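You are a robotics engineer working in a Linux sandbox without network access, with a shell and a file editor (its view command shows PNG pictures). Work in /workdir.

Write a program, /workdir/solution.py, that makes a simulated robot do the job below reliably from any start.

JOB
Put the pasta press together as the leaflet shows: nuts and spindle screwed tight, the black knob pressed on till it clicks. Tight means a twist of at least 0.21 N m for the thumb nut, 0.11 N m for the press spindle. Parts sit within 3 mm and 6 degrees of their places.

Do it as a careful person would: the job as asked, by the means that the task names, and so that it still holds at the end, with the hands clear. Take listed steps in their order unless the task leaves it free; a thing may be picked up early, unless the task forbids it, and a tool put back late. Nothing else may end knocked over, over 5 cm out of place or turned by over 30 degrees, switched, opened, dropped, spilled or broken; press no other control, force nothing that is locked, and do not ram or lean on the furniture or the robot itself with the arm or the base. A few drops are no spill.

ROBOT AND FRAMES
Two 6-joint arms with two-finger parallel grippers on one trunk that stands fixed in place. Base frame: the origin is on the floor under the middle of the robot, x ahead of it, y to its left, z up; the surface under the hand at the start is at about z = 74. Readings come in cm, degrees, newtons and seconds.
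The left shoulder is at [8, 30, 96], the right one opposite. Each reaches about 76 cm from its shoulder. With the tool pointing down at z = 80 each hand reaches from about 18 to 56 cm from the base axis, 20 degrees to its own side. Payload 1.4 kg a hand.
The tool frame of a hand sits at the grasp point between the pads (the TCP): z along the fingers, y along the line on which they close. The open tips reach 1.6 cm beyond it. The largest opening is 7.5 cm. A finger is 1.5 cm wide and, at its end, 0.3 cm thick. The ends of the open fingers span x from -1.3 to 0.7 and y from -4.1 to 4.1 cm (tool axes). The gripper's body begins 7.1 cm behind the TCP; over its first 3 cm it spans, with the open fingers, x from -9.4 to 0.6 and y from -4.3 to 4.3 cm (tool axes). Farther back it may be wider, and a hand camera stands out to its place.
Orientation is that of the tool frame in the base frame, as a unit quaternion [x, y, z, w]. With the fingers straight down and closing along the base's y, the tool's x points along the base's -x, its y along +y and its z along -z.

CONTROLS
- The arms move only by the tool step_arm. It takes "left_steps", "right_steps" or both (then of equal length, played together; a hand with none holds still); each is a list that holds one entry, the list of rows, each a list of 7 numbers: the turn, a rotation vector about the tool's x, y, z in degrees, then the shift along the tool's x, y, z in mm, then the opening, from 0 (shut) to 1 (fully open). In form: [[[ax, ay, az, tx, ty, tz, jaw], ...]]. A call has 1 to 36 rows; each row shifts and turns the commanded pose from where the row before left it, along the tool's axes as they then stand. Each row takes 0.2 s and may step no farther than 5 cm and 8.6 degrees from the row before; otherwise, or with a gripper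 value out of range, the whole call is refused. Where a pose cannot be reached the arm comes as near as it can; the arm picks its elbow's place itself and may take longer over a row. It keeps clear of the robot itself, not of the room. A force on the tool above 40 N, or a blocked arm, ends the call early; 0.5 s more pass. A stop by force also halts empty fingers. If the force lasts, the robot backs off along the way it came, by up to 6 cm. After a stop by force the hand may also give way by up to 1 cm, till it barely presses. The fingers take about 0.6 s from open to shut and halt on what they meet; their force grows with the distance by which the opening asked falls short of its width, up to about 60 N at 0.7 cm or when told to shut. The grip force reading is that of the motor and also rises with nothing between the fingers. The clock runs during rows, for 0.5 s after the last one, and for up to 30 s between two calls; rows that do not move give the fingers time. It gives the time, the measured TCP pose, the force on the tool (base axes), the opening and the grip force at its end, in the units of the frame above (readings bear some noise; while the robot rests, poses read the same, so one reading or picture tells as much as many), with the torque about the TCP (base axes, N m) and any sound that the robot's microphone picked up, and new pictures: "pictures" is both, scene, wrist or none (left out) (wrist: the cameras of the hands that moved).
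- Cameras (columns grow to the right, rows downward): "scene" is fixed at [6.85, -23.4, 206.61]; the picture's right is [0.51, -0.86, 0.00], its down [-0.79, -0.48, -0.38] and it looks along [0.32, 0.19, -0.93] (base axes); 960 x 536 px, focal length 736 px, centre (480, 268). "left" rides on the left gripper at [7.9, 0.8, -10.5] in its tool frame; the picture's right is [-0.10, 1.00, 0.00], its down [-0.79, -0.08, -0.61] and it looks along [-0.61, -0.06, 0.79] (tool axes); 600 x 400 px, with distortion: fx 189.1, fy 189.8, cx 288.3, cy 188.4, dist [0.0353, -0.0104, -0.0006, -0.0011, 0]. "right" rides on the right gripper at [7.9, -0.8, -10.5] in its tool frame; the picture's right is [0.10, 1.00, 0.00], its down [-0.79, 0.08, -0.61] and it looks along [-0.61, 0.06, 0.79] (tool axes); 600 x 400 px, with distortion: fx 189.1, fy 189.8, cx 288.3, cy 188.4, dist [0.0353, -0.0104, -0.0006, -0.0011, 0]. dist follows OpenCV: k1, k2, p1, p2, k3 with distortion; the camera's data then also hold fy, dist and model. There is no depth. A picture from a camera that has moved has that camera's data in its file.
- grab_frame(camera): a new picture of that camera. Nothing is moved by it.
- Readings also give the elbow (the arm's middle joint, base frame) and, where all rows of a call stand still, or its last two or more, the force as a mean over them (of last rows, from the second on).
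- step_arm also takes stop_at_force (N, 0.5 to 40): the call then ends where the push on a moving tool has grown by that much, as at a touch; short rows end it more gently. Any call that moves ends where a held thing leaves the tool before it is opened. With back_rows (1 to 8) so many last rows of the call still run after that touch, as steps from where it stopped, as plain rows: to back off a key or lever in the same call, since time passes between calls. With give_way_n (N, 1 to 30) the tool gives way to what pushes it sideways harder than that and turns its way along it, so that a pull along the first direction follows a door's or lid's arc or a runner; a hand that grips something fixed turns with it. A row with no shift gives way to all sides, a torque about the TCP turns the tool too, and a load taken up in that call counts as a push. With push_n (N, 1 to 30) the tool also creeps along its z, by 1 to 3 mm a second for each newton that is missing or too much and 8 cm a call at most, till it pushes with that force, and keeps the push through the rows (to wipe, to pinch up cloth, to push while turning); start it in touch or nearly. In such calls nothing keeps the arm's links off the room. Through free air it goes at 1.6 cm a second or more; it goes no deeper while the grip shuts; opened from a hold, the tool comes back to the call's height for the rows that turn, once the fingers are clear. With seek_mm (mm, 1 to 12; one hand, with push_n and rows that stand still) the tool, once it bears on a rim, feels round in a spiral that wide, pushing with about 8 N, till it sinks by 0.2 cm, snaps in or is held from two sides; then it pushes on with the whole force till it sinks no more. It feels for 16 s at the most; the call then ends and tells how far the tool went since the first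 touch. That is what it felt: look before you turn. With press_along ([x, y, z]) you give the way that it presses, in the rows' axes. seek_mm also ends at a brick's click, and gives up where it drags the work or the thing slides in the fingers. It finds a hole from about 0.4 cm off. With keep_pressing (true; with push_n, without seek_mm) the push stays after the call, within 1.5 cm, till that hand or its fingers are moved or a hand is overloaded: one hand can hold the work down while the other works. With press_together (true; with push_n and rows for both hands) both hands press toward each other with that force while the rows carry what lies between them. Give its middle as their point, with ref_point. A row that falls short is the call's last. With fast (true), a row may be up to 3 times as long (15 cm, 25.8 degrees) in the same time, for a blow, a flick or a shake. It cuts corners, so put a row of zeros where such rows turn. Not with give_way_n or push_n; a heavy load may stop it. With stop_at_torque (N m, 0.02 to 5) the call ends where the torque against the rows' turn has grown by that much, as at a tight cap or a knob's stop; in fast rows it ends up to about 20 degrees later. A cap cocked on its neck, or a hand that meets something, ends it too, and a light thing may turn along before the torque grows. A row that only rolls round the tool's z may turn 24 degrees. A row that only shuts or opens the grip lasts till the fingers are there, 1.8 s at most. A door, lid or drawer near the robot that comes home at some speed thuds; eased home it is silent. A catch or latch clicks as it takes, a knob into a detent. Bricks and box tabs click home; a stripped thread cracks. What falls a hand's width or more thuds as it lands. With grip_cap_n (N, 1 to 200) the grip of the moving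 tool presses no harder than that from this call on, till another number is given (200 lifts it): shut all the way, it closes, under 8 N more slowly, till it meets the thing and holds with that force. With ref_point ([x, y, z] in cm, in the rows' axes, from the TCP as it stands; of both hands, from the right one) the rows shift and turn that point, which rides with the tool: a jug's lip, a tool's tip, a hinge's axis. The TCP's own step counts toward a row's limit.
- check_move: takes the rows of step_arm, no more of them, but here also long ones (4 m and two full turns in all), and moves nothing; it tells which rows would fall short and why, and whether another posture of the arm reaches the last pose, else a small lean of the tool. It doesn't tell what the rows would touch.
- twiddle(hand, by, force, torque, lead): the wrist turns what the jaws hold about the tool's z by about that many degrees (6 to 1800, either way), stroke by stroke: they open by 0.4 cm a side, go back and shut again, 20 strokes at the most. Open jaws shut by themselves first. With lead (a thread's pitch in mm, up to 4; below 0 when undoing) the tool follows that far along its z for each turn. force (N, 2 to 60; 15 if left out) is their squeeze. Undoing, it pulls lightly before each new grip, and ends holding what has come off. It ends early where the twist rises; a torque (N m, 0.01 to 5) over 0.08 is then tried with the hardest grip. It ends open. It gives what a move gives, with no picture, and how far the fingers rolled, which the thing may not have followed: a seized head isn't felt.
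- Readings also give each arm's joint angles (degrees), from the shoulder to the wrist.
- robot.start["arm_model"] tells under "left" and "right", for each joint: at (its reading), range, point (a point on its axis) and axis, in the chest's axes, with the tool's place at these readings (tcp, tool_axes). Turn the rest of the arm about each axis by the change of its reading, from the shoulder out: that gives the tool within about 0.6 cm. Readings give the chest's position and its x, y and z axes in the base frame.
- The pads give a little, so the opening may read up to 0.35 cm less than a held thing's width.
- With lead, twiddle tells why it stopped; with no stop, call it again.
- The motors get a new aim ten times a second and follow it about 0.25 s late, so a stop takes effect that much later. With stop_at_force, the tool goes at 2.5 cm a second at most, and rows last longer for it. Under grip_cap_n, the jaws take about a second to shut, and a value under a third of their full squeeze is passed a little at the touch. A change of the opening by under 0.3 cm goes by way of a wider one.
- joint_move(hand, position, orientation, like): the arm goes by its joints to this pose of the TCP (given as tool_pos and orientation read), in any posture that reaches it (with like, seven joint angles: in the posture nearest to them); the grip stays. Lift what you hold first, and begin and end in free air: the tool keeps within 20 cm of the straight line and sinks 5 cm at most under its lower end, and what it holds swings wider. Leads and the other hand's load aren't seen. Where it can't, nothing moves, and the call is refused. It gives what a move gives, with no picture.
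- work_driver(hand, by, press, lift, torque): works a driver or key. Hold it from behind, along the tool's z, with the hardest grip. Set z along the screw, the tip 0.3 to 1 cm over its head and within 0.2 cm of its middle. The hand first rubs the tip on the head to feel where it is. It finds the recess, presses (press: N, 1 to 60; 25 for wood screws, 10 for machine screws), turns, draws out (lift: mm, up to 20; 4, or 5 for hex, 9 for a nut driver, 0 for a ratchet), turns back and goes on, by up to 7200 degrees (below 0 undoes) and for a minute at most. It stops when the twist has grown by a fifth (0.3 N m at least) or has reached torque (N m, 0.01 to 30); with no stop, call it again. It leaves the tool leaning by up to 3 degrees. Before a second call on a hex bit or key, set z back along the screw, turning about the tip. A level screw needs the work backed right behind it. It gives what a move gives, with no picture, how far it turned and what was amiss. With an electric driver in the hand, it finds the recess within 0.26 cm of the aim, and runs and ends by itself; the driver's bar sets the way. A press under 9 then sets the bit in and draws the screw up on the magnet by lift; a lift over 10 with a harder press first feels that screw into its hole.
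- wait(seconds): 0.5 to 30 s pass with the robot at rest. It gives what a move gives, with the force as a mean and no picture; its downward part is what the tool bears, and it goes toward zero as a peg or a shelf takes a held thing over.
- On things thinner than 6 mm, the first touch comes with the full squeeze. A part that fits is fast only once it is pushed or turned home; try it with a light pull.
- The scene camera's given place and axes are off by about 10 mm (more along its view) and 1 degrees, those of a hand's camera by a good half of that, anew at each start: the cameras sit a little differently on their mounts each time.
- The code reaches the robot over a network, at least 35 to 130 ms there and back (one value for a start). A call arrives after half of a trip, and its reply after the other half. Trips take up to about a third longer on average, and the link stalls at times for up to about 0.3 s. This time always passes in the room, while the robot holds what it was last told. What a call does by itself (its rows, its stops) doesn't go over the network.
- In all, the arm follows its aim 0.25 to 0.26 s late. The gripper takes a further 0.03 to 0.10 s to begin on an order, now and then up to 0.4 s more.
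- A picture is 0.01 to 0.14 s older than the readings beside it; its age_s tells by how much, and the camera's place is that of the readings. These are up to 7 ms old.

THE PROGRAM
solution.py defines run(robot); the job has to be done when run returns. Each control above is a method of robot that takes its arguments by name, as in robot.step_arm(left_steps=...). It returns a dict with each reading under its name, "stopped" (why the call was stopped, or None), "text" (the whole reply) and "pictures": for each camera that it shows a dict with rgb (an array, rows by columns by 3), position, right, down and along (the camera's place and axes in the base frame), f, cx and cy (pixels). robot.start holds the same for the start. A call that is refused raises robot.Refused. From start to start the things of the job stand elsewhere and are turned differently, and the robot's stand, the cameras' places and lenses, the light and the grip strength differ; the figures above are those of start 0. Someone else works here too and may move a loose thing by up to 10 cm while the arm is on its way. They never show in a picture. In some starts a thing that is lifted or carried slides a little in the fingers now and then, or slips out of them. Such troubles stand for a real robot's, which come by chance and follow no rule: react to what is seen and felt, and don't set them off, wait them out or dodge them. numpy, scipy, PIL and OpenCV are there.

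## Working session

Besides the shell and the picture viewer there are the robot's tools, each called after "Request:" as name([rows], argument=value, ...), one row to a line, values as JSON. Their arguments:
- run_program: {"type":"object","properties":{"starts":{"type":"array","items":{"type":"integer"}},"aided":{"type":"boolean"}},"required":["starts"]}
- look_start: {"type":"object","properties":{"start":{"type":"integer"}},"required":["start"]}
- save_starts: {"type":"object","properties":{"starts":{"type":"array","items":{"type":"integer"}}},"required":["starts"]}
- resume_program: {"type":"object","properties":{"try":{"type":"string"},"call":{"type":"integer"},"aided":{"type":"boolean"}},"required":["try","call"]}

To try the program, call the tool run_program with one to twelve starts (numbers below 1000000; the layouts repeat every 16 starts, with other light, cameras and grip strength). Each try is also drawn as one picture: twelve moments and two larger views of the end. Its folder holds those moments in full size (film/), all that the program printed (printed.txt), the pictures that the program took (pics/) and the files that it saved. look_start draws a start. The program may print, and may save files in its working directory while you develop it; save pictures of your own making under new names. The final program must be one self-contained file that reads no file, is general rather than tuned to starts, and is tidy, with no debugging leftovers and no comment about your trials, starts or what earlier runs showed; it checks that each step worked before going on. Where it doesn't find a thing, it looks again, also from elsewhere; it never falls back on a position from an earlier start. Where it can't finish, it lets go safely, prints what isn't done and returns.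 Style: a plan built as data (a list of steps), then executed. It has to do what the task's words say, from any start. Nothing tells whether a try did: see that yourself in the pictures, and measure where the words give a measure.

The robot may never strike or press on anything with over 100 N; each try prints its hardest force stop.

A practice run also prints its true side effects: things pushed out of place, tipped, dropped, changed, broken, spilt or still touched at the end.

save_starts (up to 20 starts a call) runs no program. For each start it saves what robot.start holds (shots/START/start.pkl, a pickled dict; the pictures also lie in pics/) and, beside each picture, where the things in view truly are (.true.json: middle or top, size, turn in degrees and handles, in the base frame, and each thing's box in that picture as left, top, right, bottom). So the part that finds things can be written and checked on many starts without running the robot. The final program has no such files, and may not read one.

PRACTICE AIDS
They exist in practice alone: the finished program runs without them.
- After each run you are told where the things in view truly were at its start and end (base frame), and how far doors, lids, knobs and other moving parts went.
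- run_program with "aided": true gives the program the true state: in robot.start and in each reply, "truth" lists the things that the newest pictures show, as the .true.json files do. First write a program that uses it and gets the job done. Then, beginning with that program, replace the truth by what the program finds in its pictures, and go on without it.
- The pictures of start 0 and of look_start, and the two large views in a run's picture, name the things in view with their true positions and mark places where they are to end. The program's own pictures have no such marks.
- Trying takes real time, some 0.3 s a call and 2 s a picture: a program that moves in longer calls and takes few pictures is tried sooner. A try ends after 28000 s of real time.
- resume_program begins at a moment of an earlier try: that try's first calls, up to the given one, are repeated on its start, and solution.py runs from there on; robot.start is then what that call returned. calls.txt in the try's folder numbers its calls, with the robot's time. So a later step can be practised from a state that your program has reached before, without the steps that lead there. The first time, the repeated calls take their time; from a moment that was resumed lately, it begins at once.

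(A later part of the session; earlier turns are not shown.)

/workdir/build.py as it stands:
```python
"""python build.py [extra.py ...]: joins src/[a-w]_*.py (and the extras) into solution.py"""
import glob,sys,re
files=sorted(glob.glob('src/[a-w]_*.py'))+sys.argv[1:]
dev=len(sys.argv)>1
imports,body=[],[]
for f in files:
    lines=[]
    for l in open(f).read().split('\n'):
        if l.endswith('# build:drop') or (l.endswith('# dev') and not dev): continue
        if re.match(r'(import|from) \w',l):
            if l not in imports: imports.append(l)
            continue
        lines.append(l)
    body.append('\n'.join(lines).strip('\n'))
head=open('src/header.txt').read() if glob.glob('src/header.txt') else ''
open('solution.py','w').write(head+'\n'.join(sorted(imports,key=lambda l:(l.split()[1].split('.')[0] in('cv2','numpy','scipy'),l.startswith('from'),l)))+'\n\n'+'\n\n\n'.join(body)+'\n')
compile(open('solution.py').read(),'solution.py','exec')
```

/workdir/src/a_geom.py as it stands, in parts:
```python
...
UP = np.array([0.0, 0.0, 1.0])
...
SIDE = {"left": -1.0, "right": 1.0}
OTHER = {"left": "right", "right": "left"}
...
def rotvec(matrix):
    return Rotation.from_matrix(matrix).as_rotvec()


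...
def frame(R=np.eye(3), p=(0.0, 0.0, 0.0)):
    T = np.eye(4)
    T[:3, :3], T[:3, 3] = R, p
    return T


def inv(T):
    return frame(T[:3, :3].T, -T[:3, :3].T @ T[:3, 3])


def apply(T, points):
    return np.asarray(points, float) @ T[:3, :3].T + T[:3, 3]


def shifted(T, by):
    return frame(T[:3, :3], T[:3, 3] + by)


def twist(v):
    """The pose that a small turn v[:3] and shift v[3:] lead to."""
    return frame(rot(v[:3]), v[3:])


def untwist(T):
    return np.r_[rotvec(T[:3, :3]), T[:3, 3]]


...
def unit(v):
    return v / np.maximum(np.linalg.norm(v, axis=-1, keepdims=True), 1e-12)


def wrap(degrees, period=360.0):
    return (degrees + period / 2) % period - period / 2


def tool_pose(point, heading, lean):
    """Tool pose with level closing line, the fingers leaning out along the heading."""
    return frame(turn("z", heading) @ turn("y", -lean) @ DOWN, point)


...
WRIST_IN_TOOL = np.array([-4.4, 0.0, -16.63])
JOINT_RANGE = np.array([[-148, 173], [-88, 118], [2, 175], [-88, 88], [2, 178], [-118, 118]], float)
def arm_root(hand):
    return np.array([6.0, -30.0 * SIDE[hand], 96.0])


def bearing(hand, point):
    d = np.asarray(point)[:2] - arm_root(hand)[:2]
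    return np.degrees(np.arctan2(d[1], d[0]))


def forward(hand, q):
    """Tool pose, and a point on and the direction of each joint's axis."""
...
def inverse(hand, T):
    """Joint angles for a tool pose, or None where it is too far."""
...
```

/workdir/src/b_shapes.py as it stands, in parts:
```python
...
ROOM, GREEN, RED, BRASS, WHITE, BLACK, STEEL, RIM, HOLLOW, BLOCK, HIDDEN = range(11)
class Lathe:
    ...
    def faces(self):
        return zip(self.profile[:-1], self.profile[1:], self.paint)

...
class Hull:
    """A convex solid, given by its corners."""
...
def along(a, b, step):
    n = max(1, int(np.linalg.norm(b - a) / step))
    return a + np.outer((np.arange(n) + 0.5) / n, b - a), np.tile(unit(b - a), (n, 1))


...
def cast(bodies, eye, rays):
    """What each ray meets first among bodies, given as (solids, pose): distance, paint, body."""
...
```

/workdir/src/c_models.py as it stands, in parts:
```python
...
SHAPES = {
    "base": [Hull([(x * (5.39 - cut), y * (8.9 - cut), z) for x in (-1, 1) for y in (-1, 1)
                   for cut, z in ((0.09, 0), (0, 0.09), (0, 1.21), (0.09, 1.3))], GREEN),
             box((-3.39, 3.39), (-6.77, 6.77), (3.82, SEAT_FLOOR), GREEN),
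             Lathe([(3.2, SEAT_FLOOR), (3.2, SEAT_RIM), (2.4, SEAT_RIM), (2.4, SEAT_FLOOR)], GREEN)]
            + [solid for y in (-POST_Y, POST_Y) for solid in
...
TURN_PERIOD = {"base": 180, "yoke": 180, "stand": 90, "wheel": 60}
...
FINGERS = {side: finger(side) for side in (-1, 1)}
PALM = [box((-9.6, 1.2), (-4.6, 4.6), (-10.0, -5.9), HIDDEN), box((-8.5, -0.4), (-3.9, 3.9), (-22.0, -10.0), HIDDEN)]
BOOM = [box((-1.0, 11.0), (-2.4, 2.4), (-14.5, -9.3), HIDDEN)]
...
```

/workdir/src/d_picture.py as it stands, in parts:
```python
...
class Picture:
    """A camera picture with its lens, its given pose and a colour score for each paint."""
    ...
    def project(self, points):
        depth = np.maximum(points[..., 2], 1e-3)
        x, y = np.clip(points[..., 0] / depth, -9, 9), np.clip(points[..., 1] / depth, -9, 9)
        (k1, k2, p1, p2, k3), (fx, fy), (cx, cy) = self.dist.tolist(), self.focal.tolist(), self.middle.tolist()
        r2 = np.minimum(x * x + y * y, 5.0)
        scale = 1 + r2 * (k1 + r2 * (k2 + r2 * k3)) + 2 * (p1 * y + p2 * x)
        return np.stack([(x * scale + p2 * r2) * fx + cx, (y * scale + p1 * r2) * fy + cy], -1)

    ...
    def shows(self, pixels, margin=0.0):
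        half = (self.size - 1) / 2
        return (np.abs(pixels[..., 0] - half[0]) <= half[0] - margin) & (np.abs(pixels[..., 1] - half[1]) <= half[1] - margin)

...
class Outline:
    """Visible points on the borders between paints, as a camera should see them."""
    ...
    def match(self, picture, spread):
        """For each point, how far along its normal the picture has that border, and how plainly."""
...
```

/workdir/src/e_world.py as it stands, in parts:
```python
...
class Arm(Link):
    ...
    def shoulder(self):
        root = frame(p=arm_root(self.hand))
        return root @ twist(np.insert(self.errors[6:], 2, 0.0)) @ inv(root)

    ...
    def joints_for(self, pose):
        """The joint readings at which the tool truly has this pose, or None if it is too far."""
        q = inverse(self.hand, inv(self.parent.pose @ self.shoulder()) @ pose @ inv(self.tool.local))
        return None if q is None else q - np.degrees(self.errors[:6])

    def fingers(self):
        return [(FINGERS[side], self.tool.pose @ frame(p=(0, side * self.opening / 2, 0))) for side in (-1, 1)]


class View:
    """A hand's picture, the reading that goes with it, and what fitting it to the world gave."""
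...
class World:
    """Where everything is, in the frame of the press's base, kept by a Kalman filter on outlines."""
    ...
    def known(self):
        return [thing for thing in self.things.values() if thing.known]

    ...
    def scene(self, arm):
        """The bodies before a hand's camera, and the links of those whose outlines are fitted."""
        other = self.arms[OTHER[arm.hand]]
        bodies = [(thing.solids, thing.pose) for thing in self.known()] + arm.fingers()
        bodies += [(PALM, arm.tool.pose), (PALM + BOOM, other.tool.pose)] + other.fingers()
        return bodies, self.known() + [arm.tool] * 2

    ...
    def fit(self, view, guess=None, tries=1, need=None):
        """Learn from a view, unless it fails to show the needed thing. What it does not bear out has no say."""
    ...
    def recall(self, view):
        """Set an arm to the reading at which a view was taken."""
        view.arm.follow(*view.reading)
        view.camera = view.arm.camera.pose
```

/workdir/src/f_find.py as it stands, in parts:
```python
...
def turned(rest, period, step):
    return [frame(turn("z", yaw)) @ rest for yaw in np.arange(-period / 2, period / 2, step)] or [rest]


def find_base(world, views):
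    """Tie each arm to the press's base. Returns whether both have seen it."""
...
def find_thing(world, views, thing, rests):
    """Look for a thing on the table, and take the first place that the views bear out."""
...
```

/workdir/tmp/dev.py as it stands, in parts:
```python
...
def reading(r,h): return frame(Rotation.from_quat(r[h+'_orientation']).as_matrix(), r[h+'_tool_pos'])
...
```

```bash
cd /workdir && cat > tmp/t9.py <<'E'
from dev import *
import glob
log=pickle.load(open('runs/004_start3/log.pkl','rb'))
for h in SIDE:
    E=[];F=[];G=[]
    for r in log:
        if h in r['pictures']:
            T=reading(r,h);K=forward(h,np.delete(r[h+'_joint angles'],2))[0];C=Picture(r['pictures'][h]).given
            E.append(untwist(inv(K)@T));F.append(inv(T)@C);G.append(inv(K)@C)
    s=[57.3]*3+[10]*3
    print(h,'joints vs tool',np.std(E,0)*s,np.mean(E,0)*s,'tool vs cam',np.std([untwist(f@inv(F[0])) for f in F],0)*s,'joints vs cam',np.std([untwist(f@inv(G[0])) for f in G],0)*s)
np.set_printoptions(precision=5)
print({k:v for k,v in r.items() if k not in('pictures','truth')},{k:v for k,v in r['pictures'][r['hand']].items() if k!='rgb'})
np.set_printoptions(precision=2)
L=pickle.load(open('runs/006_start3/log.pkl','rb'))
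h='right';T0=forward(h,L[0][1][h][0])[0]
for t,d in L[:51]:
    C,M=forward(h,d[h][0])[0],forward(h,d[h][1])[0]
    print((C[:3,3]-T0[:3,3])*10,(M[:3,3]-T0[:3,3])*10,np.degrees(rotvec(C[:3,:3]@T0[:3,:3].T)),np.degrees(rotvec(M[:3,:3]@T0[:3,:3].T)))
E
python tmp/t9.py
```

```text
left joints vs tool [0.06 0.06 0.05 0.25 0.27 0.2 ] [ 0.01  0.02 -0.01  0.01 -0.04  0.05] tool vs cam [0.05 0.05 0.04 0.23 0.13 0.11] joints vs cam [0.05 0.05 0.04 0.29 0.26 0.21]
right joints vs tool [0.06 0.07 0.07 0.27 0.23 0.24] [-0.02 -0.01 -0.01  0.02  0.04  0.04] tool vs cam [0.05 0.05 0.05 0.24 0.17 0.15] joints vs cam [0.04 0.05 0.04 0.33 0.27 0.28]Traceback (most recent call last):
  File "/workdir/tmp/t9.py", line 13, in <module>
    print({k:v for k,v in r.items() if k not in('pictures','truth')},{k:v for k,v in r['pictures'][r['hand']].items() if k!='rgb'})
                                                                                     ~~~~~~~~~~~~~^^^^^^^^^^^
KeyError: 'right'
```

```bash
cd /workdir && sed -i "s/^print({k:v for k,v in r.items/r=log[3];print({k:v for k,v in r.items/" tmp/t9.py && python tmp/t9.py | tail -n +3
```

```text
{'stopped': None, 'text': "time_s: 7.7\nleft_tool_pos: [51.14, 22.41, 97.43]\nleft_orientation: [0.08, 0.982, -0.015, 0.17]\nleft_contact_force: [2.6, -1.1, -0.1]\nleft_mean force: [1.98, -0.66, 0.47]\nleft_ft_torque: [0.0, 0.02, -0.02]\nleft_opening: 7.5\nleft_grip_force: 0.2\nleft_joint angles: [9.5, 34.3, 0.0, 61.0, 65.1, 90.0, 0.2]\nleft_elbow: [22.61, 27.2, 117.79]\nright_tool_pos: [29.99, -32.06, 99.41]\nright_orientation: [0.042, 0.999, -0.001, -0.008]\nright_contact_force: [-0.6, 0.7, -0.3]\nright_mean force: [0.02, 0.12, -0.61]\nright_ft_torque: [0.0, -0.04, 0.0]\nright_opening: 7.5\nright_grip_force: 0.0\nright_joint angles: [-4.8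, 3.6, 0.0, 97.8, 79.5, 90.1, 0.0]\nright_elbow: [9.61, -30.3, 122.3]\nleft joints allow a turn about the tool's z of: [120.0, -120.0]\nchest position: [-0.02, -0.0, 95.99]\nchest axes: [[1.0, 0.0, 0.0], [0.0, 1.0, 0.0], [0.0, 0.0, 1.0]]", 'time_s': 7.7, 'left_tool_pos': [51.14, 22.41, 97.43], 'left_orientation': [0.08, 0.982, -0.015, 0.17], 'left_contact_force': [2.6, -1.1, -0.1], 'left_mean force': [1.98, -0.66, 0.47], 'left_ft_torque': [0.0, 0.02, -0.02], 'left_opening': 7.5, 'left_grip_force': 0.2, 'left_joint angles': [9.5, 34.3, 0.0, 61.0, 65.1, 90.0, 0.2], 'left_elbow': [22.61, 27.2, 117.79], 'right_tool_pos': [29.99, -32.06, 99.41], 'right_orientation': [0.042, 0.999, -0.001, -0.008], 'right_contact_force': [-0.6, 0.7, -0.3], 'right_mean force': [0.02, 0.12, -0.61], 'right_ft_torque': [0.0, -0.04, 0.0], 'right_opening': 7.5, 'right_grip_force': 0.0, 'right_joint angles': [-4.8, 3.6, 0.0, 97.8, 79.5, 90.1, 0.0], 'right_elbow': [9.61, -30.3, 122.3], "left joints allow a turn about the tool's z of": [120.0, -120.0], 'chest position': [-0.02, -0.0, 95.99], 'chest axes': [[1.0, 0.0, 0.0], [0.0, 1.0, 0.0], [0.0, 0.0, 1.0]], 'cmd': {'left': array([[-0.9258 ,  0.17134,  0.33696, 52.     ],
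       [ 0.16101,  0.98521, -0.0586 , 22.     ],
       [-0.34202,  0.     , -0.93969, 98.     ],
       [ 0.     ,  0.     ,  0.     ,  1.     ]]), 'right': array([[ -0.99655,   0.08305,   0.     ,  30.     ],
       [  0.08305,   0.99655,   0.     , -32.     ],
       [  0.     ,   0.     ,  -1.     , 100.     ],
       [  0.     ,   0.     ,   0.     ,   1.     ]])}, 'hand': 'left'} {'position': array([ 40.42,  25.02, 104.62]), 'right': array([0.2523, 0.9671, 0.031 ]), 'down': array([ 0.5176, -0.162 ,  0.8402]), 'along': array([ 0.8176, -0.1959, -0.5415]), 'f': 189.1, 'cx': 288.3, 'cy': 188.4, 'fy': 189.8, 'dist': array([ 0.0353, -0.0104, -0.0006, -0.0011,  0.    ]), 'model': 'radial', 'age_s': 0.023}
[0. 0. 0.] [-8.4 -5.2 -6.6] [0. 0. 0.] [-0.55  1.26 -0.16]
[-0.01  0.99 -0.6 ] [-7.1 -4.3 -5.3] [-0.05  0.15 -0.06] [-0.55  0.79 -0.16]
[-0.03  1.98 -1.21] [-7.  -3.7 -6.7] [-0.1   0.3  -0.11] [-0.41  0.9  -0.24]
[-0.04  2.97 -1.81] [-6.8 -2.8 -7.5] [-0.15  0.45 -0.17] [-0.44  1.04 -0.13]
[-0.06  3.95 -2.41] [-6.5 -0.9 -7.6] [-0.2   0.6  -0.23] [-0.47  1.04 -0.02]
[-0.09  4.94 -3.01] [-6.6  1.1 -8.6] [-0.25  0.74 -0.28] [-0.72  1.15  0.03]
[-0.12  5.93 -3.61] [-6.6  2.1 -8.6] [-0.3   0.89 -0.34] [-0.72  1.15  0.03]
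[-0.15  6.92 -4.21] [-6.7  2.5 -9.1] [-0.36  1.04 -0.39] [-0.52  1.62 -0.27]
[-0.18  7.91 -4.8 ] [-6.6  4.2 -9.6] [-0.41  1.18 -0.45] [-0.44  1.62 -0.13]
[-0.22  8.9  -5.4 ] [-6.6  4.3 -9.6] [-0.47  1.33 -0.51] [-0.44  1.62 -0.13]
[-0.26  9.88 -6.  ] [-6.3  5.7 -9.2] [-0.52  1.47 -0.56] [-0.44  1.62 -0.13]
[-0.22  8.9  -5.4 ] [-6.1  5.1 -9. ] [-0.47  1.33 -0.51] [-0.41  1.62 -0.24]
[-0.18  7.91 -4.8 ] [-6.1  5.6 -9.2] [-0.41  1.18 -0.45] [-0.44  1.62 -0.13]
[-0.15  6.92 -4.21] [-6.3  4.2 -9. ] [-0.36  1.04 -0.39] [-0.38  1.62 -0.35]
[-0.12  5.93 -3.61] [-6.1  3.5 -9. ] [-0.3   0.89 -0.34] [-0.38  1.51 -0.35]
[-0.09  4.94 -3.01] [-6.1  3.4 -9.1] [-0.25  0.74 -0.28] [-0.46  1.51 -0.49]
[-0.06  3.95 -2.41] [-6.   2.7 -8.9] [-0.2   0.6  -0.23] [-0.46  1.51 -0.49]
[-0.04  2.97 -1.81] [-5.   1.3 -8.2] [-0.15  0.45 -0.17] [-0.19  1.15 -0.17]
[-0.03  1.98 -1.21] [-4.9  0.6 -8.4] [-0.1   0.3  -0.11] [-0.3   1.15 -0.2 ]
[-0.01  0.99 -0.6 ] [-4.7 -0.6 -8.4] [-0.05  0.15 -0.06] [-0.19  1.15 -0.17]
[0. 0. 0.] [-4.4 -1.5 -8.2] [0. 0. 0.] [-0.47  0.9  -0.02]
[ 0.01 -0.99  0.6 ] [-4.  -2.4 -8.6] [ 0.05 -0.15  0.06] [-0.5   0.9   0.09]
[ 0.01 -1.98  1.21] [-4.9 -3.1 -9.8] [ 0.09 -0.3   0.11] [-0.47  1.04 -0.02]
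[ 0.01 -2.97  1.81] [ -4.9  -3.7 -10. ] [ 0.14 -0.45  0.17] [-0.44  1.04 -0.13]
[ 0.01 -3.96  2.42] [ -5.2  -5.5 -10.4] [ 0.18 -0.6   0.23] [-0.28  0.68  0.16]
[ 0.   -4.94  3.02] [-5.9 -6.3 -9.9] [ 0.23 -0.76  0.29] [-0.28  0.57  0.16]
[-0.01 -5.93  3.63] [ -5.8  -7.  -10.1] [ 0.27 -0.91  0.34] [-0.28  0.68  0.16]
[-0.02 -6.92  4.24] [-6.1 -8.7 -9.3] [ 0.31 -1.06  0.4 ] [-0.28  0.57  0.16]
[-0.03 -7.91  4.85] [-6.  -9.9 -8.3] [ 0.35 -1.22  0.46] [-0.09  0.31  0.33]
[-0.05 -8.9   5.45] [ -5.9 -10.6  -8.3] [ 0.39 -1.37  0.52] [-0.09  0.31  0.33]
[-0.08 -9.89  6.06] [ -5.9 -10.6  -8.2] [ 0.43 -1.53  0.57] [-0.09  0.31  0.33]
[-0.05 -8.9   5.45] [ -6.6 -10.8  -8. ] [ 0.39 -1.37  0.52] [-0.09  0.31  0.33]
[-0.03 -7.91  4.85] [ -6.6 -10.4  -8. ] [ 0.35 -1.22  0.46] [-0.13  0.31  0.44]
[-0.02 -6.92  4.24] [ -6.4 -10.1  -7.8] [ 0.31 -1.06  0.4 ] [-0.13  0.2   0.44]
[-0.01 -5.93  3.63] [ -6.7 -10.   -8. ] [ 0.27 -0.91  0.34] [0.02 0.31 0.36]
[ 0.   -4.94  3.02] [-6.7 -9.6 -8. ] [ 0.23 -0.76  0.29] [-0.02  0.31  0.47]
[ 0.01 -3.96  2.42] [-7.4 -8.2 -7.6] [ 0.18 -0.6   0.23] [-0.16  0.57  0.55]
[ 0.01 -2.97  1.81] [-7.3 -8.2 -7.5] [ 0.14 -0.45  0.17] [-0.16  0.57  0.55]
[ 0.01 -1.98  1.21] [-7.3 -7.1 -7.7] [ 0.09 -0.3   0.11] [0.05 0.57 0.25]
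[ 0.01 -0.99  0.6 ] [-7.2 -5.5 -7.3] [ 0.05 -0.15  0.06] [0.05 0.57 0.25]
[0. 0. 0.] [-7.1 -5.  -7.5] [0. 0. 0.] [0.13 0.57 0.39]
[-0.01  0.99 -0.6 ] [-6.3 -3.8 -6.7] [-0.05  0.15 -0.06] [-0.11  0.68 -0.03]
[-0.03  1.98 -1.21] [-6.3 -3.2 -5.7] [-0.1   0.3  -0.11] [-0.11  0.57 -0.03]
[-0.04  2.97 -1.81] [-5.9 -1.6 -6. ] [-0.15  0.45 -0.17] [-0.14  0.57  0.08]
[-0.06  3.95 -2.41] [-5.8 -0.8 -6.1] [-0.2   0.6  -0.23] [-0.14  0.57  0.08]
[-0.09  4.94 -3.01] [-5.8  0.8 -6.7] [-0.25  0.74 -0.28] [-0.33  1.15 -0.09]
[-0.12  5.93 -3.61] [-5.2  2.1 -7. ] [-0.3   0.89 -0.34] [-0.47  1.15 -0.02]
[-0.15  6.92 -4.21] [-5.3  2.1 -6.9] [-0.36  1.04 -0.39] [-0.47  1.15 -0.02]
[-0.18  7.91 -4.8 ] [-6.5  3.8 -8.7] [-0.41  1.18 -0.45] [-0.38  1.51 -0.35]
[-0.22  8.9  -5.4 ] [-6.2  5.1 -8.6] [-0.47  1.33 -0.51] [-0.3   1.51 -0.2 ]
[-0.26  9.88 -6.  ] [ -6.8   6.9 -10.1] [-0.52  1.47 -0.56] [-0.82  1.87 -0.47]
```

```bash
cd /workdir && cat > tmp/t9.py <<'E'
from dev import *
import glob
for f in sorted(glob.glob('runs/006*/log.pkl')):
    L=pickle.load(open(f,'rb'))
    for h in SIDE:
        R=[d[h] for t,d in L if t=='rest'];C=np.array([r[0] for r in R]);M=np.array([r[1] for r in R]);D=np.diff(M,axis=0);E=(M-C)[1:]
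        o=[]
        for j in range(6):
            m=np.abs(D[:,j])>.5;A=np.c_[np.ones(m.sum()),np.sign(D[m,j])];x=np.linalg.lstsq(A,E[m,j])[0];o.append([*x,np.std(E[m,j]-A@x)])
        print(h,*np.array(o).T)
def torque(h,q):
    T,P,A=forward(h,q)
    masses=[(1.5,(P[1]+P[2])/2,1),(1.0,(P[2]+P[3])/2,2),(0.45,(P[3]+P[4])/2,3),(0.4,P[4],4),(0.6,apply(T,[-4,0,-10]),5)]
    return np.array([sum(m*9.8*np.cross(c-P[j],-UP)@A[j]/100 for m,c,k in masses if k>=j) for j in range(6)])
for st in (0,3,5,7):
    log=pickle.load(open(f'runs/004_start{st}/log.pkl','rb'))
    for h in SIDE:
        R=[(inverse(h,r['cmd'][h]),np.delete(r[h+'_joint angles'],2)) for r in log if r['hand']==h]
        R=[r for r in R if r[0] is not None][:14]
        C=np.array([r[0] for r in R]);M=np.array([r[1] for r in R]);D=np.diff(M,axis=0);E=(M-C)[1:]
        o=[]
        for j in range(6):
            m=np.abs(D[:,j])>.5;A=np.c_[np.ones(m.sum()),np.sign(D[m,j])];x=np.linalg.lstsq(A,E[m,j])[0];o.append([*x,np.std(E[m,j]-A@x)])
        print(st,h,*np.array(o).T)
        if st==3 and h=='left':
            for d,e,m in zip(D,E,M[1:]): print('   ',d.round(0),e,torque(h,m)[1:4])
E
python tmp/t9.py
```

```text
left [-0.21 -0.44  1.67 -1.33 -0.6   0.01] [-0.12 -0.74 -0.23 -0.31 -0.25 -0.26] [0.07 0.11 0.25 0.25 0.1  0.1 ]
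right [ 0.16 -0.3   1.88 -1.8   0.26 -0.26] [-0.15 -0.79 -0.28 -0.33 -0.33 -0.32] [0.09 0.2  0.34 0.28 0.16 0.12]
left [ 0.43 -0.38  1.92 -1.53  0.06 -0.25] [-0.11 -0.63 -0.45 -0.25 -0.32 -0.27] [0.13 0.13 0.3  0.31 0.13 0.2 ]
right [-0.18 -0.33  2.31 -1.08  0.18 -0.3 ] [-0.16 -0.64 -0.32 -0.4  -0.37 -0.28] [0.09 0.23 0.36 0.24 0.13 0.16]
0 left [-0.33 -3.64  5.57 -2.35  0.78  1.12] [ 0.06 -0.76 -1.06 -0.43 -0.32 -0.29] [0.41 1.02 1.41 0.81 0.04 0.18]
0 right [-0.16 -2.6   4.04 -1.93  0.55  0.75] [-0.07 -0.76 -0.65 -0.74 -0.25 -0.31] [0.24 0.73 1.4  1.08 0.14 0.19]
3 left [-0.21 -2.94  4.79 -2.27  0.36  0.6 ] [-0.03 -0.56 -0.93 -0.55 -0.2  -0.21] [0.2  1.03 1.53 0.81 0.16 0.15]
    [ 15.  34. -43.   7.  -0.   1.] [-0.59 -5.49  8.88 -4.29 -0.1   0.7 ] [ 9.71  4.72 -0.  ]
    [ -2.  -3.   6. -22.   0.  -0.] [-0.37 -2.69  5.65 -2.57  0.    0.2 ] [9.84 5.17 0.41]
    [ -1.  -1.  14. -22.  -0.   0.] [-0.49 -2.29  4.64 -2.05 -0.1   0.2 ] [9.92 5.42 0.61]
    [ 26.  -5. -13.  27.   0.   0.] [-0.18 -3.66  6.08 -3.32  0.2   0.4 ] [8.92 5.09 0.43]
    [  2.   2.   4. -25.   0.   0.] [-0.2  -2.95  4.24 -1.89  0.3   0.4 ] [9.58 5.56 0.81]
    [ 3.  2. -4.  3. 15. 18.] [-0.12 -3.01  4.92 -2.65  0.38  0.29] [9.8  5.5  0.77]
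    [ -6.  -1.  -0.   0. -29. -36.] [ 0.02 -3.71  4.72 -2.45  0.72  0.81] [9.71 5.5  0.78]
    [ 3.  3. -7. 27. 14. 18.] [-0.25 -3.68  5.62 -2.73  0.1   0.2 ] [9.61 4.98 0.33]
    [  0.  -1.  23. -22.   0.   0.] [-0.15 -2.03  3.85 -1.82  0.1   0.3 ] [9.59 5.09 0.31]
    [ -0. -13.  22. -24.   0.   0.] [-0.25 -1.23  2.58 -1.05  0.3   0.4 ] [8.09 5.24 0.61]
    [  0.  -9.  19. -25.   0.   0.] [-0.05 -1.    2.19 -0.99  0.5   0.5 ] [6.78 5.2  0.88]
    [  4.  11. -24.  33.  18.  35.] [-0.1  -2.36  3.13 -1.09  0.    0.4 ] [8.32 5.19 0.51]
    [ -7.   0.   0.  -0. -36. -69.] [ 0.1  -2.36  3.13 -1.59  0.4   0.8 ] [8.33 5.2  0.52]
3 right [-0.66 -3.37  4.79 -1.44  0.37  0.9 ] [-0.11 -0.66 -0.68 -0.56 -0.16 -0.19] [0.39 0.65 1.52 0.86 0.05 0.22]
5 left [-0.32 -3.48  5.5  -2.26  0.53  1.09] [-0.01 -0.78 -0.76 -0.42 -0.43 -0.27] [0.33 0.98 1.63 0.88 0.11 0.17]
5 right [-0.19 -2.6   4.18 -1.95  0.43  0.67] [-0.08 -0.7  -0.59 -0.54 -0.23 -0.23] [0.28 0.68 1.35 0.77 0.08 0.14]
7 left [-0.35 -3.96  5.85 -2.15  0.74  1.16] [-0.02 -0.91 -0.96 -0.53 -0.41 -0.3 ] [0.4  1.04 1.75 0.72 0.08 0.19]
7 right [-0.36 -3.26  4.92 -1.81  0.67  0.82] [-0.05 -0.78 -1.01 -0.89 -0.26 -0.31] [0.29 0.91 1.68 1.57 0.21 0.15]
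```

```bash
cd /workdir && cat > src/g_plan.py <<'E'
from f_find import *  # build:drop

PINCH = np.array([-0.3, 0.0, 0.9])
JOINT_LEVER = np.array([0.9, 0.9, 0.7, 0.45, 0.3, 0.2])


class Trouble(Exception):
    """A step did not work out."""


def skin(solids, step=0.8):
    """Points spread over the edges and round faces of some solids."""
    points = []
    for solid in solids:
        if isinstance(solid, Hull):
            points += [solid.corners] + [along(*solid.corners[line], step)[0] for line in solid.lines]
            continue
        for a, b, _ in solid.faces():
            for r, z in np.linspace(a, b, 2 + int(np.linalg.norm(b - a) / step)):
                angle = np.linspace(0, 2 * np.pi, 6 + int(5 * r / step), endpoint=False)
                points.append(solid.at + np.c_[r * np.cos(angle), r * np.sin(angle), z + 0 * angle])
    return np.unique(np.vstack(points).round(3), axis=0)


SKIN = {kind: skin(solids) for kind, solids in SHAPES.items()}


def hand_solids(opening):
    return PALM + BOOM + [Hull(part.corners + [0, side * opening / 2, 0], HIDDEN) for side in (-1, 1) for part in FINGERS[side]]


def joint_margin(q):
    """Degrees left to the nearest joint limit; a nearly straight elbow counts as one."""
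    return -np.inf if q is None else min((q - JOINT_RANGE[:, 0]).min(), (JOINT_RANGE[:, 1] - q).min(), q[2] - 26.0)


def pinch_pose(point, heading, lean):
    return tool_pose(point, heading, lean) @ frame(p=-PINCH)


class Space:
    """The room that one hand has, with what it holds, among the things and the other hand."""

    def __init__(self, world, arm, opening, without=(), other_poses=None):
        other = world.arms[OTHER[arm.hand]]
        things = [thing for thing in world.known() if thing not in without]
        self.arm, self.solids = arm, hand_solids(opening)
        self.load = [(thing.kind, thing.local) for thing in things if thing.parent is arm.tool]
        self.corners = np.vstack([solid.corners for solid in self.solids])
        self.points = np.vstack([np.zeros((0, 3))] + [apply(thing.pose, SKIN[thing.kind]) for thing in things
                                                      if thing.parent is not arm.tool])
        cloud = skin(hand_solids(7.5), 2.0)
        self.rival = np.vstack([np.zeros((0, 3))] + [apply(pose, cloud) for pose in
                                                     ([other.tool.pose] if other_poses is None else other_poses)])

    def clearance(self, pose, enough=3.0):
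        """The narrowest gap, in cm, with the tool at this pose."""
        gap = min(enough, apply(pose, self.corners)[:, 2].min() + 0.3)
        for kind, local in self.load:
            gap = min(gap, apply(pose @ local, SKIN[kind])[:, 2].min() + 0.3)
        for cloud, berth in ((self.points, 0.0), (self.rival, 2.0)):
            for solids, local in [(self.solids, np.eye(4))] + [(SHAPES[kind], local) for kind, local in self.load]:
                points = apply(inv(pose @ local), cloud)
                reach = (points * points).sum(1)
                for solid in solids:
                    near = reach - 2 * points @ solid.centre < (solid.radius + max(gap, 0) + berth) ** 2 - solid.centre @ solid.centre
                    if near.any():
                        gap = min(gap, solid.distance(points[near]).min() - berth)
        return gap

    def route(self, goal):
        """Joint waypoints to a pose: out of the present place, across and in, the shortest clear way."""
        arm = self.arm
        ends = [arm.tool.pose, goal]
        tight = [(pose[:3, 3], self.clearance(pose)) for pose in ends]

        def clear(a, b, berth):
            for q in np.linspace(a, b, 2 + int(np.abs(b - a) @ JOINT_LEVER / 2.0)):
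                pose = arm.pose_at(q)
                need = min([berth] + [gap - 0.25 + 0.08 * berth * np.linalg.norm(pose[:3, 3] - p) for p, gap in tight])
                if self.clearance(pose, need) < need:
                    return False
            return True

        def leg(pose, up, back):
            inward = unit((arm.root() - pose[:3, 3]) * [1, 1, 0]) if back > 0 else unit(pose[:3, 0] * [1, 1, 0])
            return [arm.joints_for(shifted(pose, part * (up * UP + abs(back) * inward))) for part in (0, 0.25, 0.5, 0.75, 1)]

        exits, entries = ([way for up in (0, 3, 6, 10, 14, 19) for back in (0, 4, 9, 15, -4, -9)
                           for way in [leg(pose, up, back)] if min(map(joint_margin, way[1:])) > 1] for pose in ends)
        exits = [[arm.joints_now()] + way[1:] for way in exits] + [[arm.joints_now()]]
        pairs = sorted(((i, j) for i in range(len(exits)) for j in range(len(entries))), key=lambda pair: np.linalg.norm(
            np.diff(exits[pair[0]] + entries[pair[1]][::-1], axis=0) * JOINT_LEVER, axis=1).sum())
        for berth in (2.5, 1.2):
            open_exits, open_entries = ([all(clear(a, b, berth) for a, b in zip(way, way[1:])) for way in ways]
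                                        for ways in (exits, entries))
            for i, j in pairs:
                if open_exits[i] and open_entries[j] and clear(exits[i][-1], entries[j][-1], berth):
                    return exits[i][1:] + entries[j][::-1]
        raise Trouble(f"the {arm.hand} hand has no clear way")


def viewpoint(world, space, picture, targets, eyes, hiding=()):
    """The tool pose that best shows the target points, among eyes given as (place, merit)."""
    arm, options = space.arm, []
    bodies = [(thing.solids, thing.pose) for thing in world.known()] + list(hiding)
    for eye, merit in eyes:
        distance = np.linalg.norm(targets - eye, axis=1)
        unhidden = cast(bodies, eye, unit(targets - eye))[0] > distance - 4.0
        for heading in arm.bearing(eye) + np.arange(-90, 91, 15):
            for lean in range(-15, 76, 15):
                pose = tool_pose(eye, heading, lean) @ frame(p=-arm.camera.local[:3, 3])
                seen = apply(inv(pose @ arm.camera.local), targets)
                shown = unhidden & (seen[:, 2] > 0) & picture.shows(picture.project(seen), 25)
                if shown.mean() > 0.4 and joint_margin(arm.joints_for(pose)) > 8 and arm.off_the_trunk(pose):
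                    shown &= np.isinf(cast([(space.solids, pose)], eye, unit(targets - eye))[0])
                    options.append((merit + 2 * shown.mean() + unit(seen)[:, 2].mean(), pose))
    for _, pose in sorted(options, key=lambda option: -option[0]):
        if space.clearance(pose) >= 2.5:
            return pose
    raise Trouble(f"the {arm.hand} hand has no place to look from")
E
cat > src/h_hands.py <<'E'
from g_plan import *  # build:drop

FULL_OPENING = 7.5
FRICTION = np.array([0.22, 0.65, 0.35, 0.3, 0.28, 0.25])
MOST_ROWS = 36


class Hands:
    """Moves the arms to true poses, and feeds every reading and picture to the world."""

    def __init__(self, robot, world):
        self.robot, self.world = robot, world
        self.jaw = {hand: robot.start[hand + "_opening"] for hand in SIDE}
        self.drag = {hand: np.zeros(6) for hand in SIDE}
        self.take(robot.start)
        self.views = {}
        for hand, arm in world.arms.items():
            arm.camera.local = inv(arm.read) @ Picture(robot.start["pictures"][hand]).given
            self.views[hand] = View(arm, robot.start["pictures"][hand])

    def take(self, reply):
        self.reply = reply
        for hand, arm in self.world.arms.items():
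            read = frame(Rotation.from_quat(reply[hand + "_orientation"]).as_matrix(), reply[hand + "_tool_pos"])
            arm.follow(read, np.delete(reply[hand + "_joint angles"], 2), reply[hand + "_opening"])
        return reply

    def row(self, hand, step=np.zeros(6)):
        return [*np.degrees(step[:3]).tolist(), *(10 * step[3:]).tolist(), float(np.clip(self.jaw[hand] / FULL_OPENING, 0, 1))]

    def rest(self, hand, rows=1, **options):
        return self.take(self.robot.step_arm(**{hand + "_steps": [[self.row(hand)] * rows]}, **options))

    def set_jaw(self, hand, opening, **options):
        self.jaw[hand] = opening
        return self.rest(hand, 2, **options)

    def snap(self, *hands):
        reply = self.take(self.robot.step_arm(pictures="wrist", **{hand + "_steps": [[self.row(hand)]] for hand in hands}))
        self.views.update({hand: View(self.world.arms[hand], reply["pictures"][hand]) for hand in hands})
        return [self.views[hand] for hand in hands]

    def follow(self, hand, waypoints, pace=3.0, **options):
        """Run through joint waypoints at about `pace` cm a row, each joint led by as much as its friction holds back."""
        arm = self.world.arms[hand]
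        corners = np.array([arm.joints_now()] + list(waypoints))
        fine = np.vstack([corners[:1]] + [np.linspace(a, b, 2 + int(np.abs(b - a).max() / 3))[1:] for a, b in zip(corners, corners[1:])])
        poses = [forward(hand, q)[0] for q in fine]
        steps = np.array([untwist(inv(a) @ b) for a, b in zip(poses, poses[1:])])
        cost = np.maximum(np.linalg.norm(steps[:, 3:], axis=1) / pace, np.degrees(np.linalg.norm(steps[:, :3], axis=1)) / min(6.0, 4 * pace))
        clock = np.r_[0, np.cumsum(cost + 1e-9)]
        times = np.linspace(0, clock[-1], 2 + int(clock[-1]))
        path = np.column_stack([np.interp(times, clock, column) for column in fine.T])
        drags = [self.drag[hand]]
        for change in np.diff(path, axis=0):
            drags.append(np.clip(drags[-1] + change / 0.08, -1, 1))
        aims = [forward(hand, q + FRICTION * drag)[0] for q, drag in zip(path, drags)]
        rows = [self.row(hand, untwist(inv(a) @ b)) for a, b in zip(aims, aims[1:])]
        for first in range(0, len(rows), MOST_ROWS):
            reply = self.take(self.robot.step_arm(**{hand + "_steps": [rows[first:first + MOST_ROWS]]}, **options))
            if reply["stopped"]:
                break
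        self.drag[hand] = np.zeros(6) if reply["stopped"] else drags[-1]
        return reply

    def glide(self, hand, *poses, pace=1.0, **options):
        """Move in straight lines through true poses."""
        arm = self.world.arms[hand]
        waypoints = []
        for a, b in zip((arm.tool.pose,) + poses, poses):
            step = untwist(inv(a) @ b)
            count = 1 + int(np.linalg.norm(step * [10, 10, 10, 1, 1, 1]))
            waypoints += [arm.joints_for(a @ twist(step * (k + 1) / count)) for k in range(count)]
        if any(q is None for q in waypoints):
            raise Trouble(f"the {hand} hand does not reach")
        return self.follow(hand, waypoints, pace, **options)

    def travel(self, hand, goal, without=()):
        """Go to a pose by a clear way."""
        arm = self.world.arms[hand]
        space = Space(self.world, arm, max(arm.opening, self.jaw[hand]), without)
        return self.follow(hand, space.route(goal))
E
python - <<'E'
s=open('src/e_world.py').read()
s=s.replace('''    def fingers(self):''','''    def joints_now(self):
        q = self.joints_for(self.tool.pose)
        return q if q is not None and np.abs(q - self.joints).max() < 5 else self.joints

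    def pose_at(self, joints):
        return self.parent.pose @ self.shoulder() @ forward(self.hand, joints + np.degrees(self.errors[:6]))[0] @ self.tool.local

    def root(self):
        return apply(self.parent.pose, arm_root(self.hand))

    def bearing(self, point):
        return azimuth(point - self.root())

    def off_the_trunk(self, pose):
        return apply(inv(self.parent.pose) @ pose, [WRIST_IN_TOOL, self.camera.local[:3, 3]])[:, 0].min() > 21.0

    def fingers(self):''')
open('src/e_world.py','w').write(s)
g=open('src/a_geom.py').read()
g=g.replace('''def bearing(hand, point):
    d = np.asarray(point)[:2] - arm_root(hand)[:2]
    return np.degrees(np.arctan2(d[1], d[0]))


''','').replace('''def wrap(''','''def azimuth(v):
    return np.degrees(np.arctan2(v[1], v[0]))


def wrap(''')
open('src/a_geom.py','w').write(g)
E
cat > src/x_dev.py <<'E'
import pickle, time
np.set_printoptions(precision=2, suppress=True, linewidth=220)
LOG = open('log.txt', 'w')
def note(*a):
    print(*[round(float(x), 2) if isinstance(x, float) else x for x in a], file=LOG, flush=True)
def overlay(w, v, name, k=2, extra=()):
    b, l = w.scene(v.arm); pic = v.picture
    o = Outline(pic, v.arm.camera.pose, b, range(len(l))); off, q = o.match(pic, np.full(len(o.body), 1.0))
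    im = cv2.resize(np.clip(pic.rgb, 0, 255).astype(np.uint8)[..., ::-1], None, fx=k, fy=k, interpolation=cv2.INTER_CUBIC).copy()
    for i, p in enumerate(o.pixel):
        c = (0, 255, 0) if (q[i] > 0.1 and abs(off[i]) < 1) else (255, 255, 0) if q[i] > 0.1 else (255, 0, 255)
        cv2.circle(im, tuple(int(x) for x in ((p + .5) * k - .5) * 16), 8, c, -1, cv2.LINE_AA, 4)
    cv2.imwrite(name + '.jpg', im[::-1, ::-1], [cv2.IMWRITE_JPEG_QUALITY, 92])
E
cat > src/x_grip.py <<'E'
ALL=['base','yoke','wheel','die','piston','barrel','spindle','stand','knob','left nut','right nut']
def run(robot):
    w=World(ALL);H=Hands(robot,w);views=list(H.views.values())
    for p,hd,lean in [((34,22,95),-12,3),((44,17,95),-15,18),((44,28,95),5,15)]:
        for h,s in SIDE.items():
            H.follow(h,[inverse(h,tool_pose((p[0],-s*p[1]-3,p[2]),-s*hd,lean))])
        views+=H.snap(*SIDE)
    note(find_base(w,views))
    for v in views: w.recall(v);w.fit(v)
    for n in ALL[1:]:
        th=w.things[n]
        if n!='stand': note(n,find_thing(w,views,th,turned(frame(p=UP*0.8*(n=='spindle')),TURN_PERIOD.get(th.kind,0),8)))
    for v in views: w.recall(v);w.fit(v)
    out=[]
    R,L=w.arms['right'],w.arms['left']
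    for hd,lean in((0,20),(70,20),(-40,20),(30,65)):
        P=tool_pose((-12,-9,12),hd,lean)
        if not out:
            t=time.time()
            targets=np.array([(x,y,z) for x in(-22,-12,0) for y in(-12,-3) for z in(5,14,24)])
            V=viewpoint(w,Space(w,L,0,other_poses=[P]),views[0].picture,targets,[(np.array([x,y,z]),0) for x in(-18,-12) for y in(16,20) for z in(14,20)])
            note('vp',time.time()-t,V[:3,3],L.joints_for(V));H.jaw['left']=0;H.travel('left',V);note(time.time()-t)
        note(H.travel('right',P)['stopped'])
        for jaw in(7.5,3.0):
            H.set_jaw('right',jaw)
            for it in range(3 if jaw==7.5 else 1):
                if it: H.glide('right',P)
                vs=H.snap(*SIDE)
                for v in vs: w.fit(v)
                e=untwist(inv(P)@R.tool.pose);note(hd,np.degrees(e[:3]),e[3:]*10)
            out.append((H.reply['pictures']['left'],L.camera.pose,R.tool.pose,R.opening))
    pickle.dump(out,open('log.pkl','wb'))
E
python build.py src/x_dev.py src/x_grip.py
```

```text
(no output)
```

Request:
run_program(starts=[0], aided=true)

```text
start 0: the program ran to its end; ended at 103 s after 46 calls; force stops 0; side effects: none; picture: runs/007_start0/film.png
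truly, at the start (base frame, cm): pasta die middle [46.3, 8.3, 75.0], turned -73.0 degrees; press barrel middle [49.3, 30.2, 78.2], turned -82.0 degrees; press piston middle [48.1, 21.6, 76.1], turned -118.0 degrees; press yoke middle [35.6, -16.2, 75.1], turned -106.0 degrees; hand wheel middle [62.2, -25.4, 75.1], turned -97.0 degrees; thumb nut middle [59.5, -0.5, 74.8], turned -76.0 degrees; thumb nut middle [51.2, -18.8, 74.8], turned -97.0 degrees; press spindle middle [48.5, -38.0, 80.3], turned -90.0 degrees; spindle knob middle [51.8, 15.3, 75.0], turned -99.0 degrees; leaflet middle [74.7, 5.3, 87.3], turned -95.0 degrees
truly, at the end (base frame, cm): pasta die middle [46.3, 8.3, 75.0], turned -73.0 degrees; press barrel middle [49.3, 30.2, 78.2], turned -82.0 degrees; press piston middle [48.1, 21.6, 76.1], turned -118.0 degrees; press yoke middle [35.6, -16.2, 75.1], turned -106.0 degrees; hand wheel middle [62.2, -25.4, 75.1], turned -97.0 degrees; thumb nut middle [59.5, -0.5, 74.8], turned -76.0 degrees; thumb nut middle [51.2, -18.8, 74.8], turned -97.0 degrees; press spindle middle [48.5, -38.0, 80.3], turned -90.0 degrees; spindle knob middle [51.8, 15.3, 75.0], turned -99.0 degrees; leaflet middle [74.7, 5.3, 87.3], turned -95.0 degrees
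```

```bash
cd /workdir && cat runs/007*/log.txt
```

```text
True
yoke True
wheel True
die True
piston True
barrel True
spindle True
knob True
left nut True
right nut True
vp 0.24 [-12.65   8.41  16.09] [ 33.29   6.23 136.83 -20.21  67.68 -20.16]
16.48
None
0 [-0.06 -0.75 -0.3 ] [-1.47  2.93 -1.1 ]
0 [ 0.05  0.22 -0.2 ] [ 1.57  0.23 -0.22]
0 [-0.08  0.34  0.13] [ 0.71 -0.65  1.34]
0 [-0.26 -0.1   0.22] [-1.41  0.52  1.84]
None
70 [-0.28  0.9   0.25] [-0.68 -2.64  0.21]
70 [ 0.04 -0.09  0.04] [ 0.13  0.12 -0.5 ]
70 [-0.05  0.04 -0.12] [0.51 0.13 0.46]
70 [-0.05 -0.   -0.1 ] [ 0.5  -0.02  0.43]
None
-40 [ 0.13 -0.91 -0.02] [ 0.81  3.89 -1.74]
-40 [ 0.03  0.03 -0.11] [ 1.66  1.15 -0.54]
-40 [ 0.06 -0.01  0.  ] [-0.47 -0.32  0.22]
-40 [-0.27  0.09  0.21] [-0.41  0.05 -0.24]
None
30 [ 0.09  0.38 -0.04] [-4.01 -1.72  0.24]
30 [0.25 0.49 0.06] [ 2.81 -1.42  0.93]
30 [ 0.02 -0.63  0.24] [-3.8   0.19 -0.27]
30 [-0.03 -0.62  0.23] [-3.76  0.48 -0.3 ]
```

```bash
cd /workdir && sed -i 's/from f_find import/from h_hands import/' tmp/dev.py && cat > tmp/t9.py <<'E'
from dev import *
out=pickle.load(open('runs/007_start0/log.pkl','rb'))
ims=[]
for i in map(int,sys.argv[1:]):
    d,C,T,op=out[i];pic=Picture(d);k=4
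    im=cv2.resize((np.clip(pic.rgb/255,0,1)**0.6*255).astype(np.uint8)[...,::-1],None,fx=k,fy=k,interpolation=cv2.INTER_CUBIC).copy()
    hs=hand_solids(op)
    for j,s in enumerate(hs):
        for l in s.lines:
            p=pic.project(apply(inv(C)@T,np.linspace(*s.corners[l],10)))
            cv2.polylines(im,[(((p+.5)*k-.5)*16).astype(np.int32)],False,(0,255,0) if j>=len(PALM+BOOM) else (255,255,0),1,cv2.LINE_AA,4)
    c=pic.project(apply(inv(C)@T,[[-1,0,-9]]))[0]*k
    ims.append(cv2.getRectSubPix(im,(950,850),tuple(map(float,c)))[::-1,::-1])
cv2.imwrite('tmp/a.png',np.vstack([np.hstack(ims[:2]),np.hstack(ims[2:])]))
E
python tmp/t9.py 0 2 5 7
```

```text
(no output)
```

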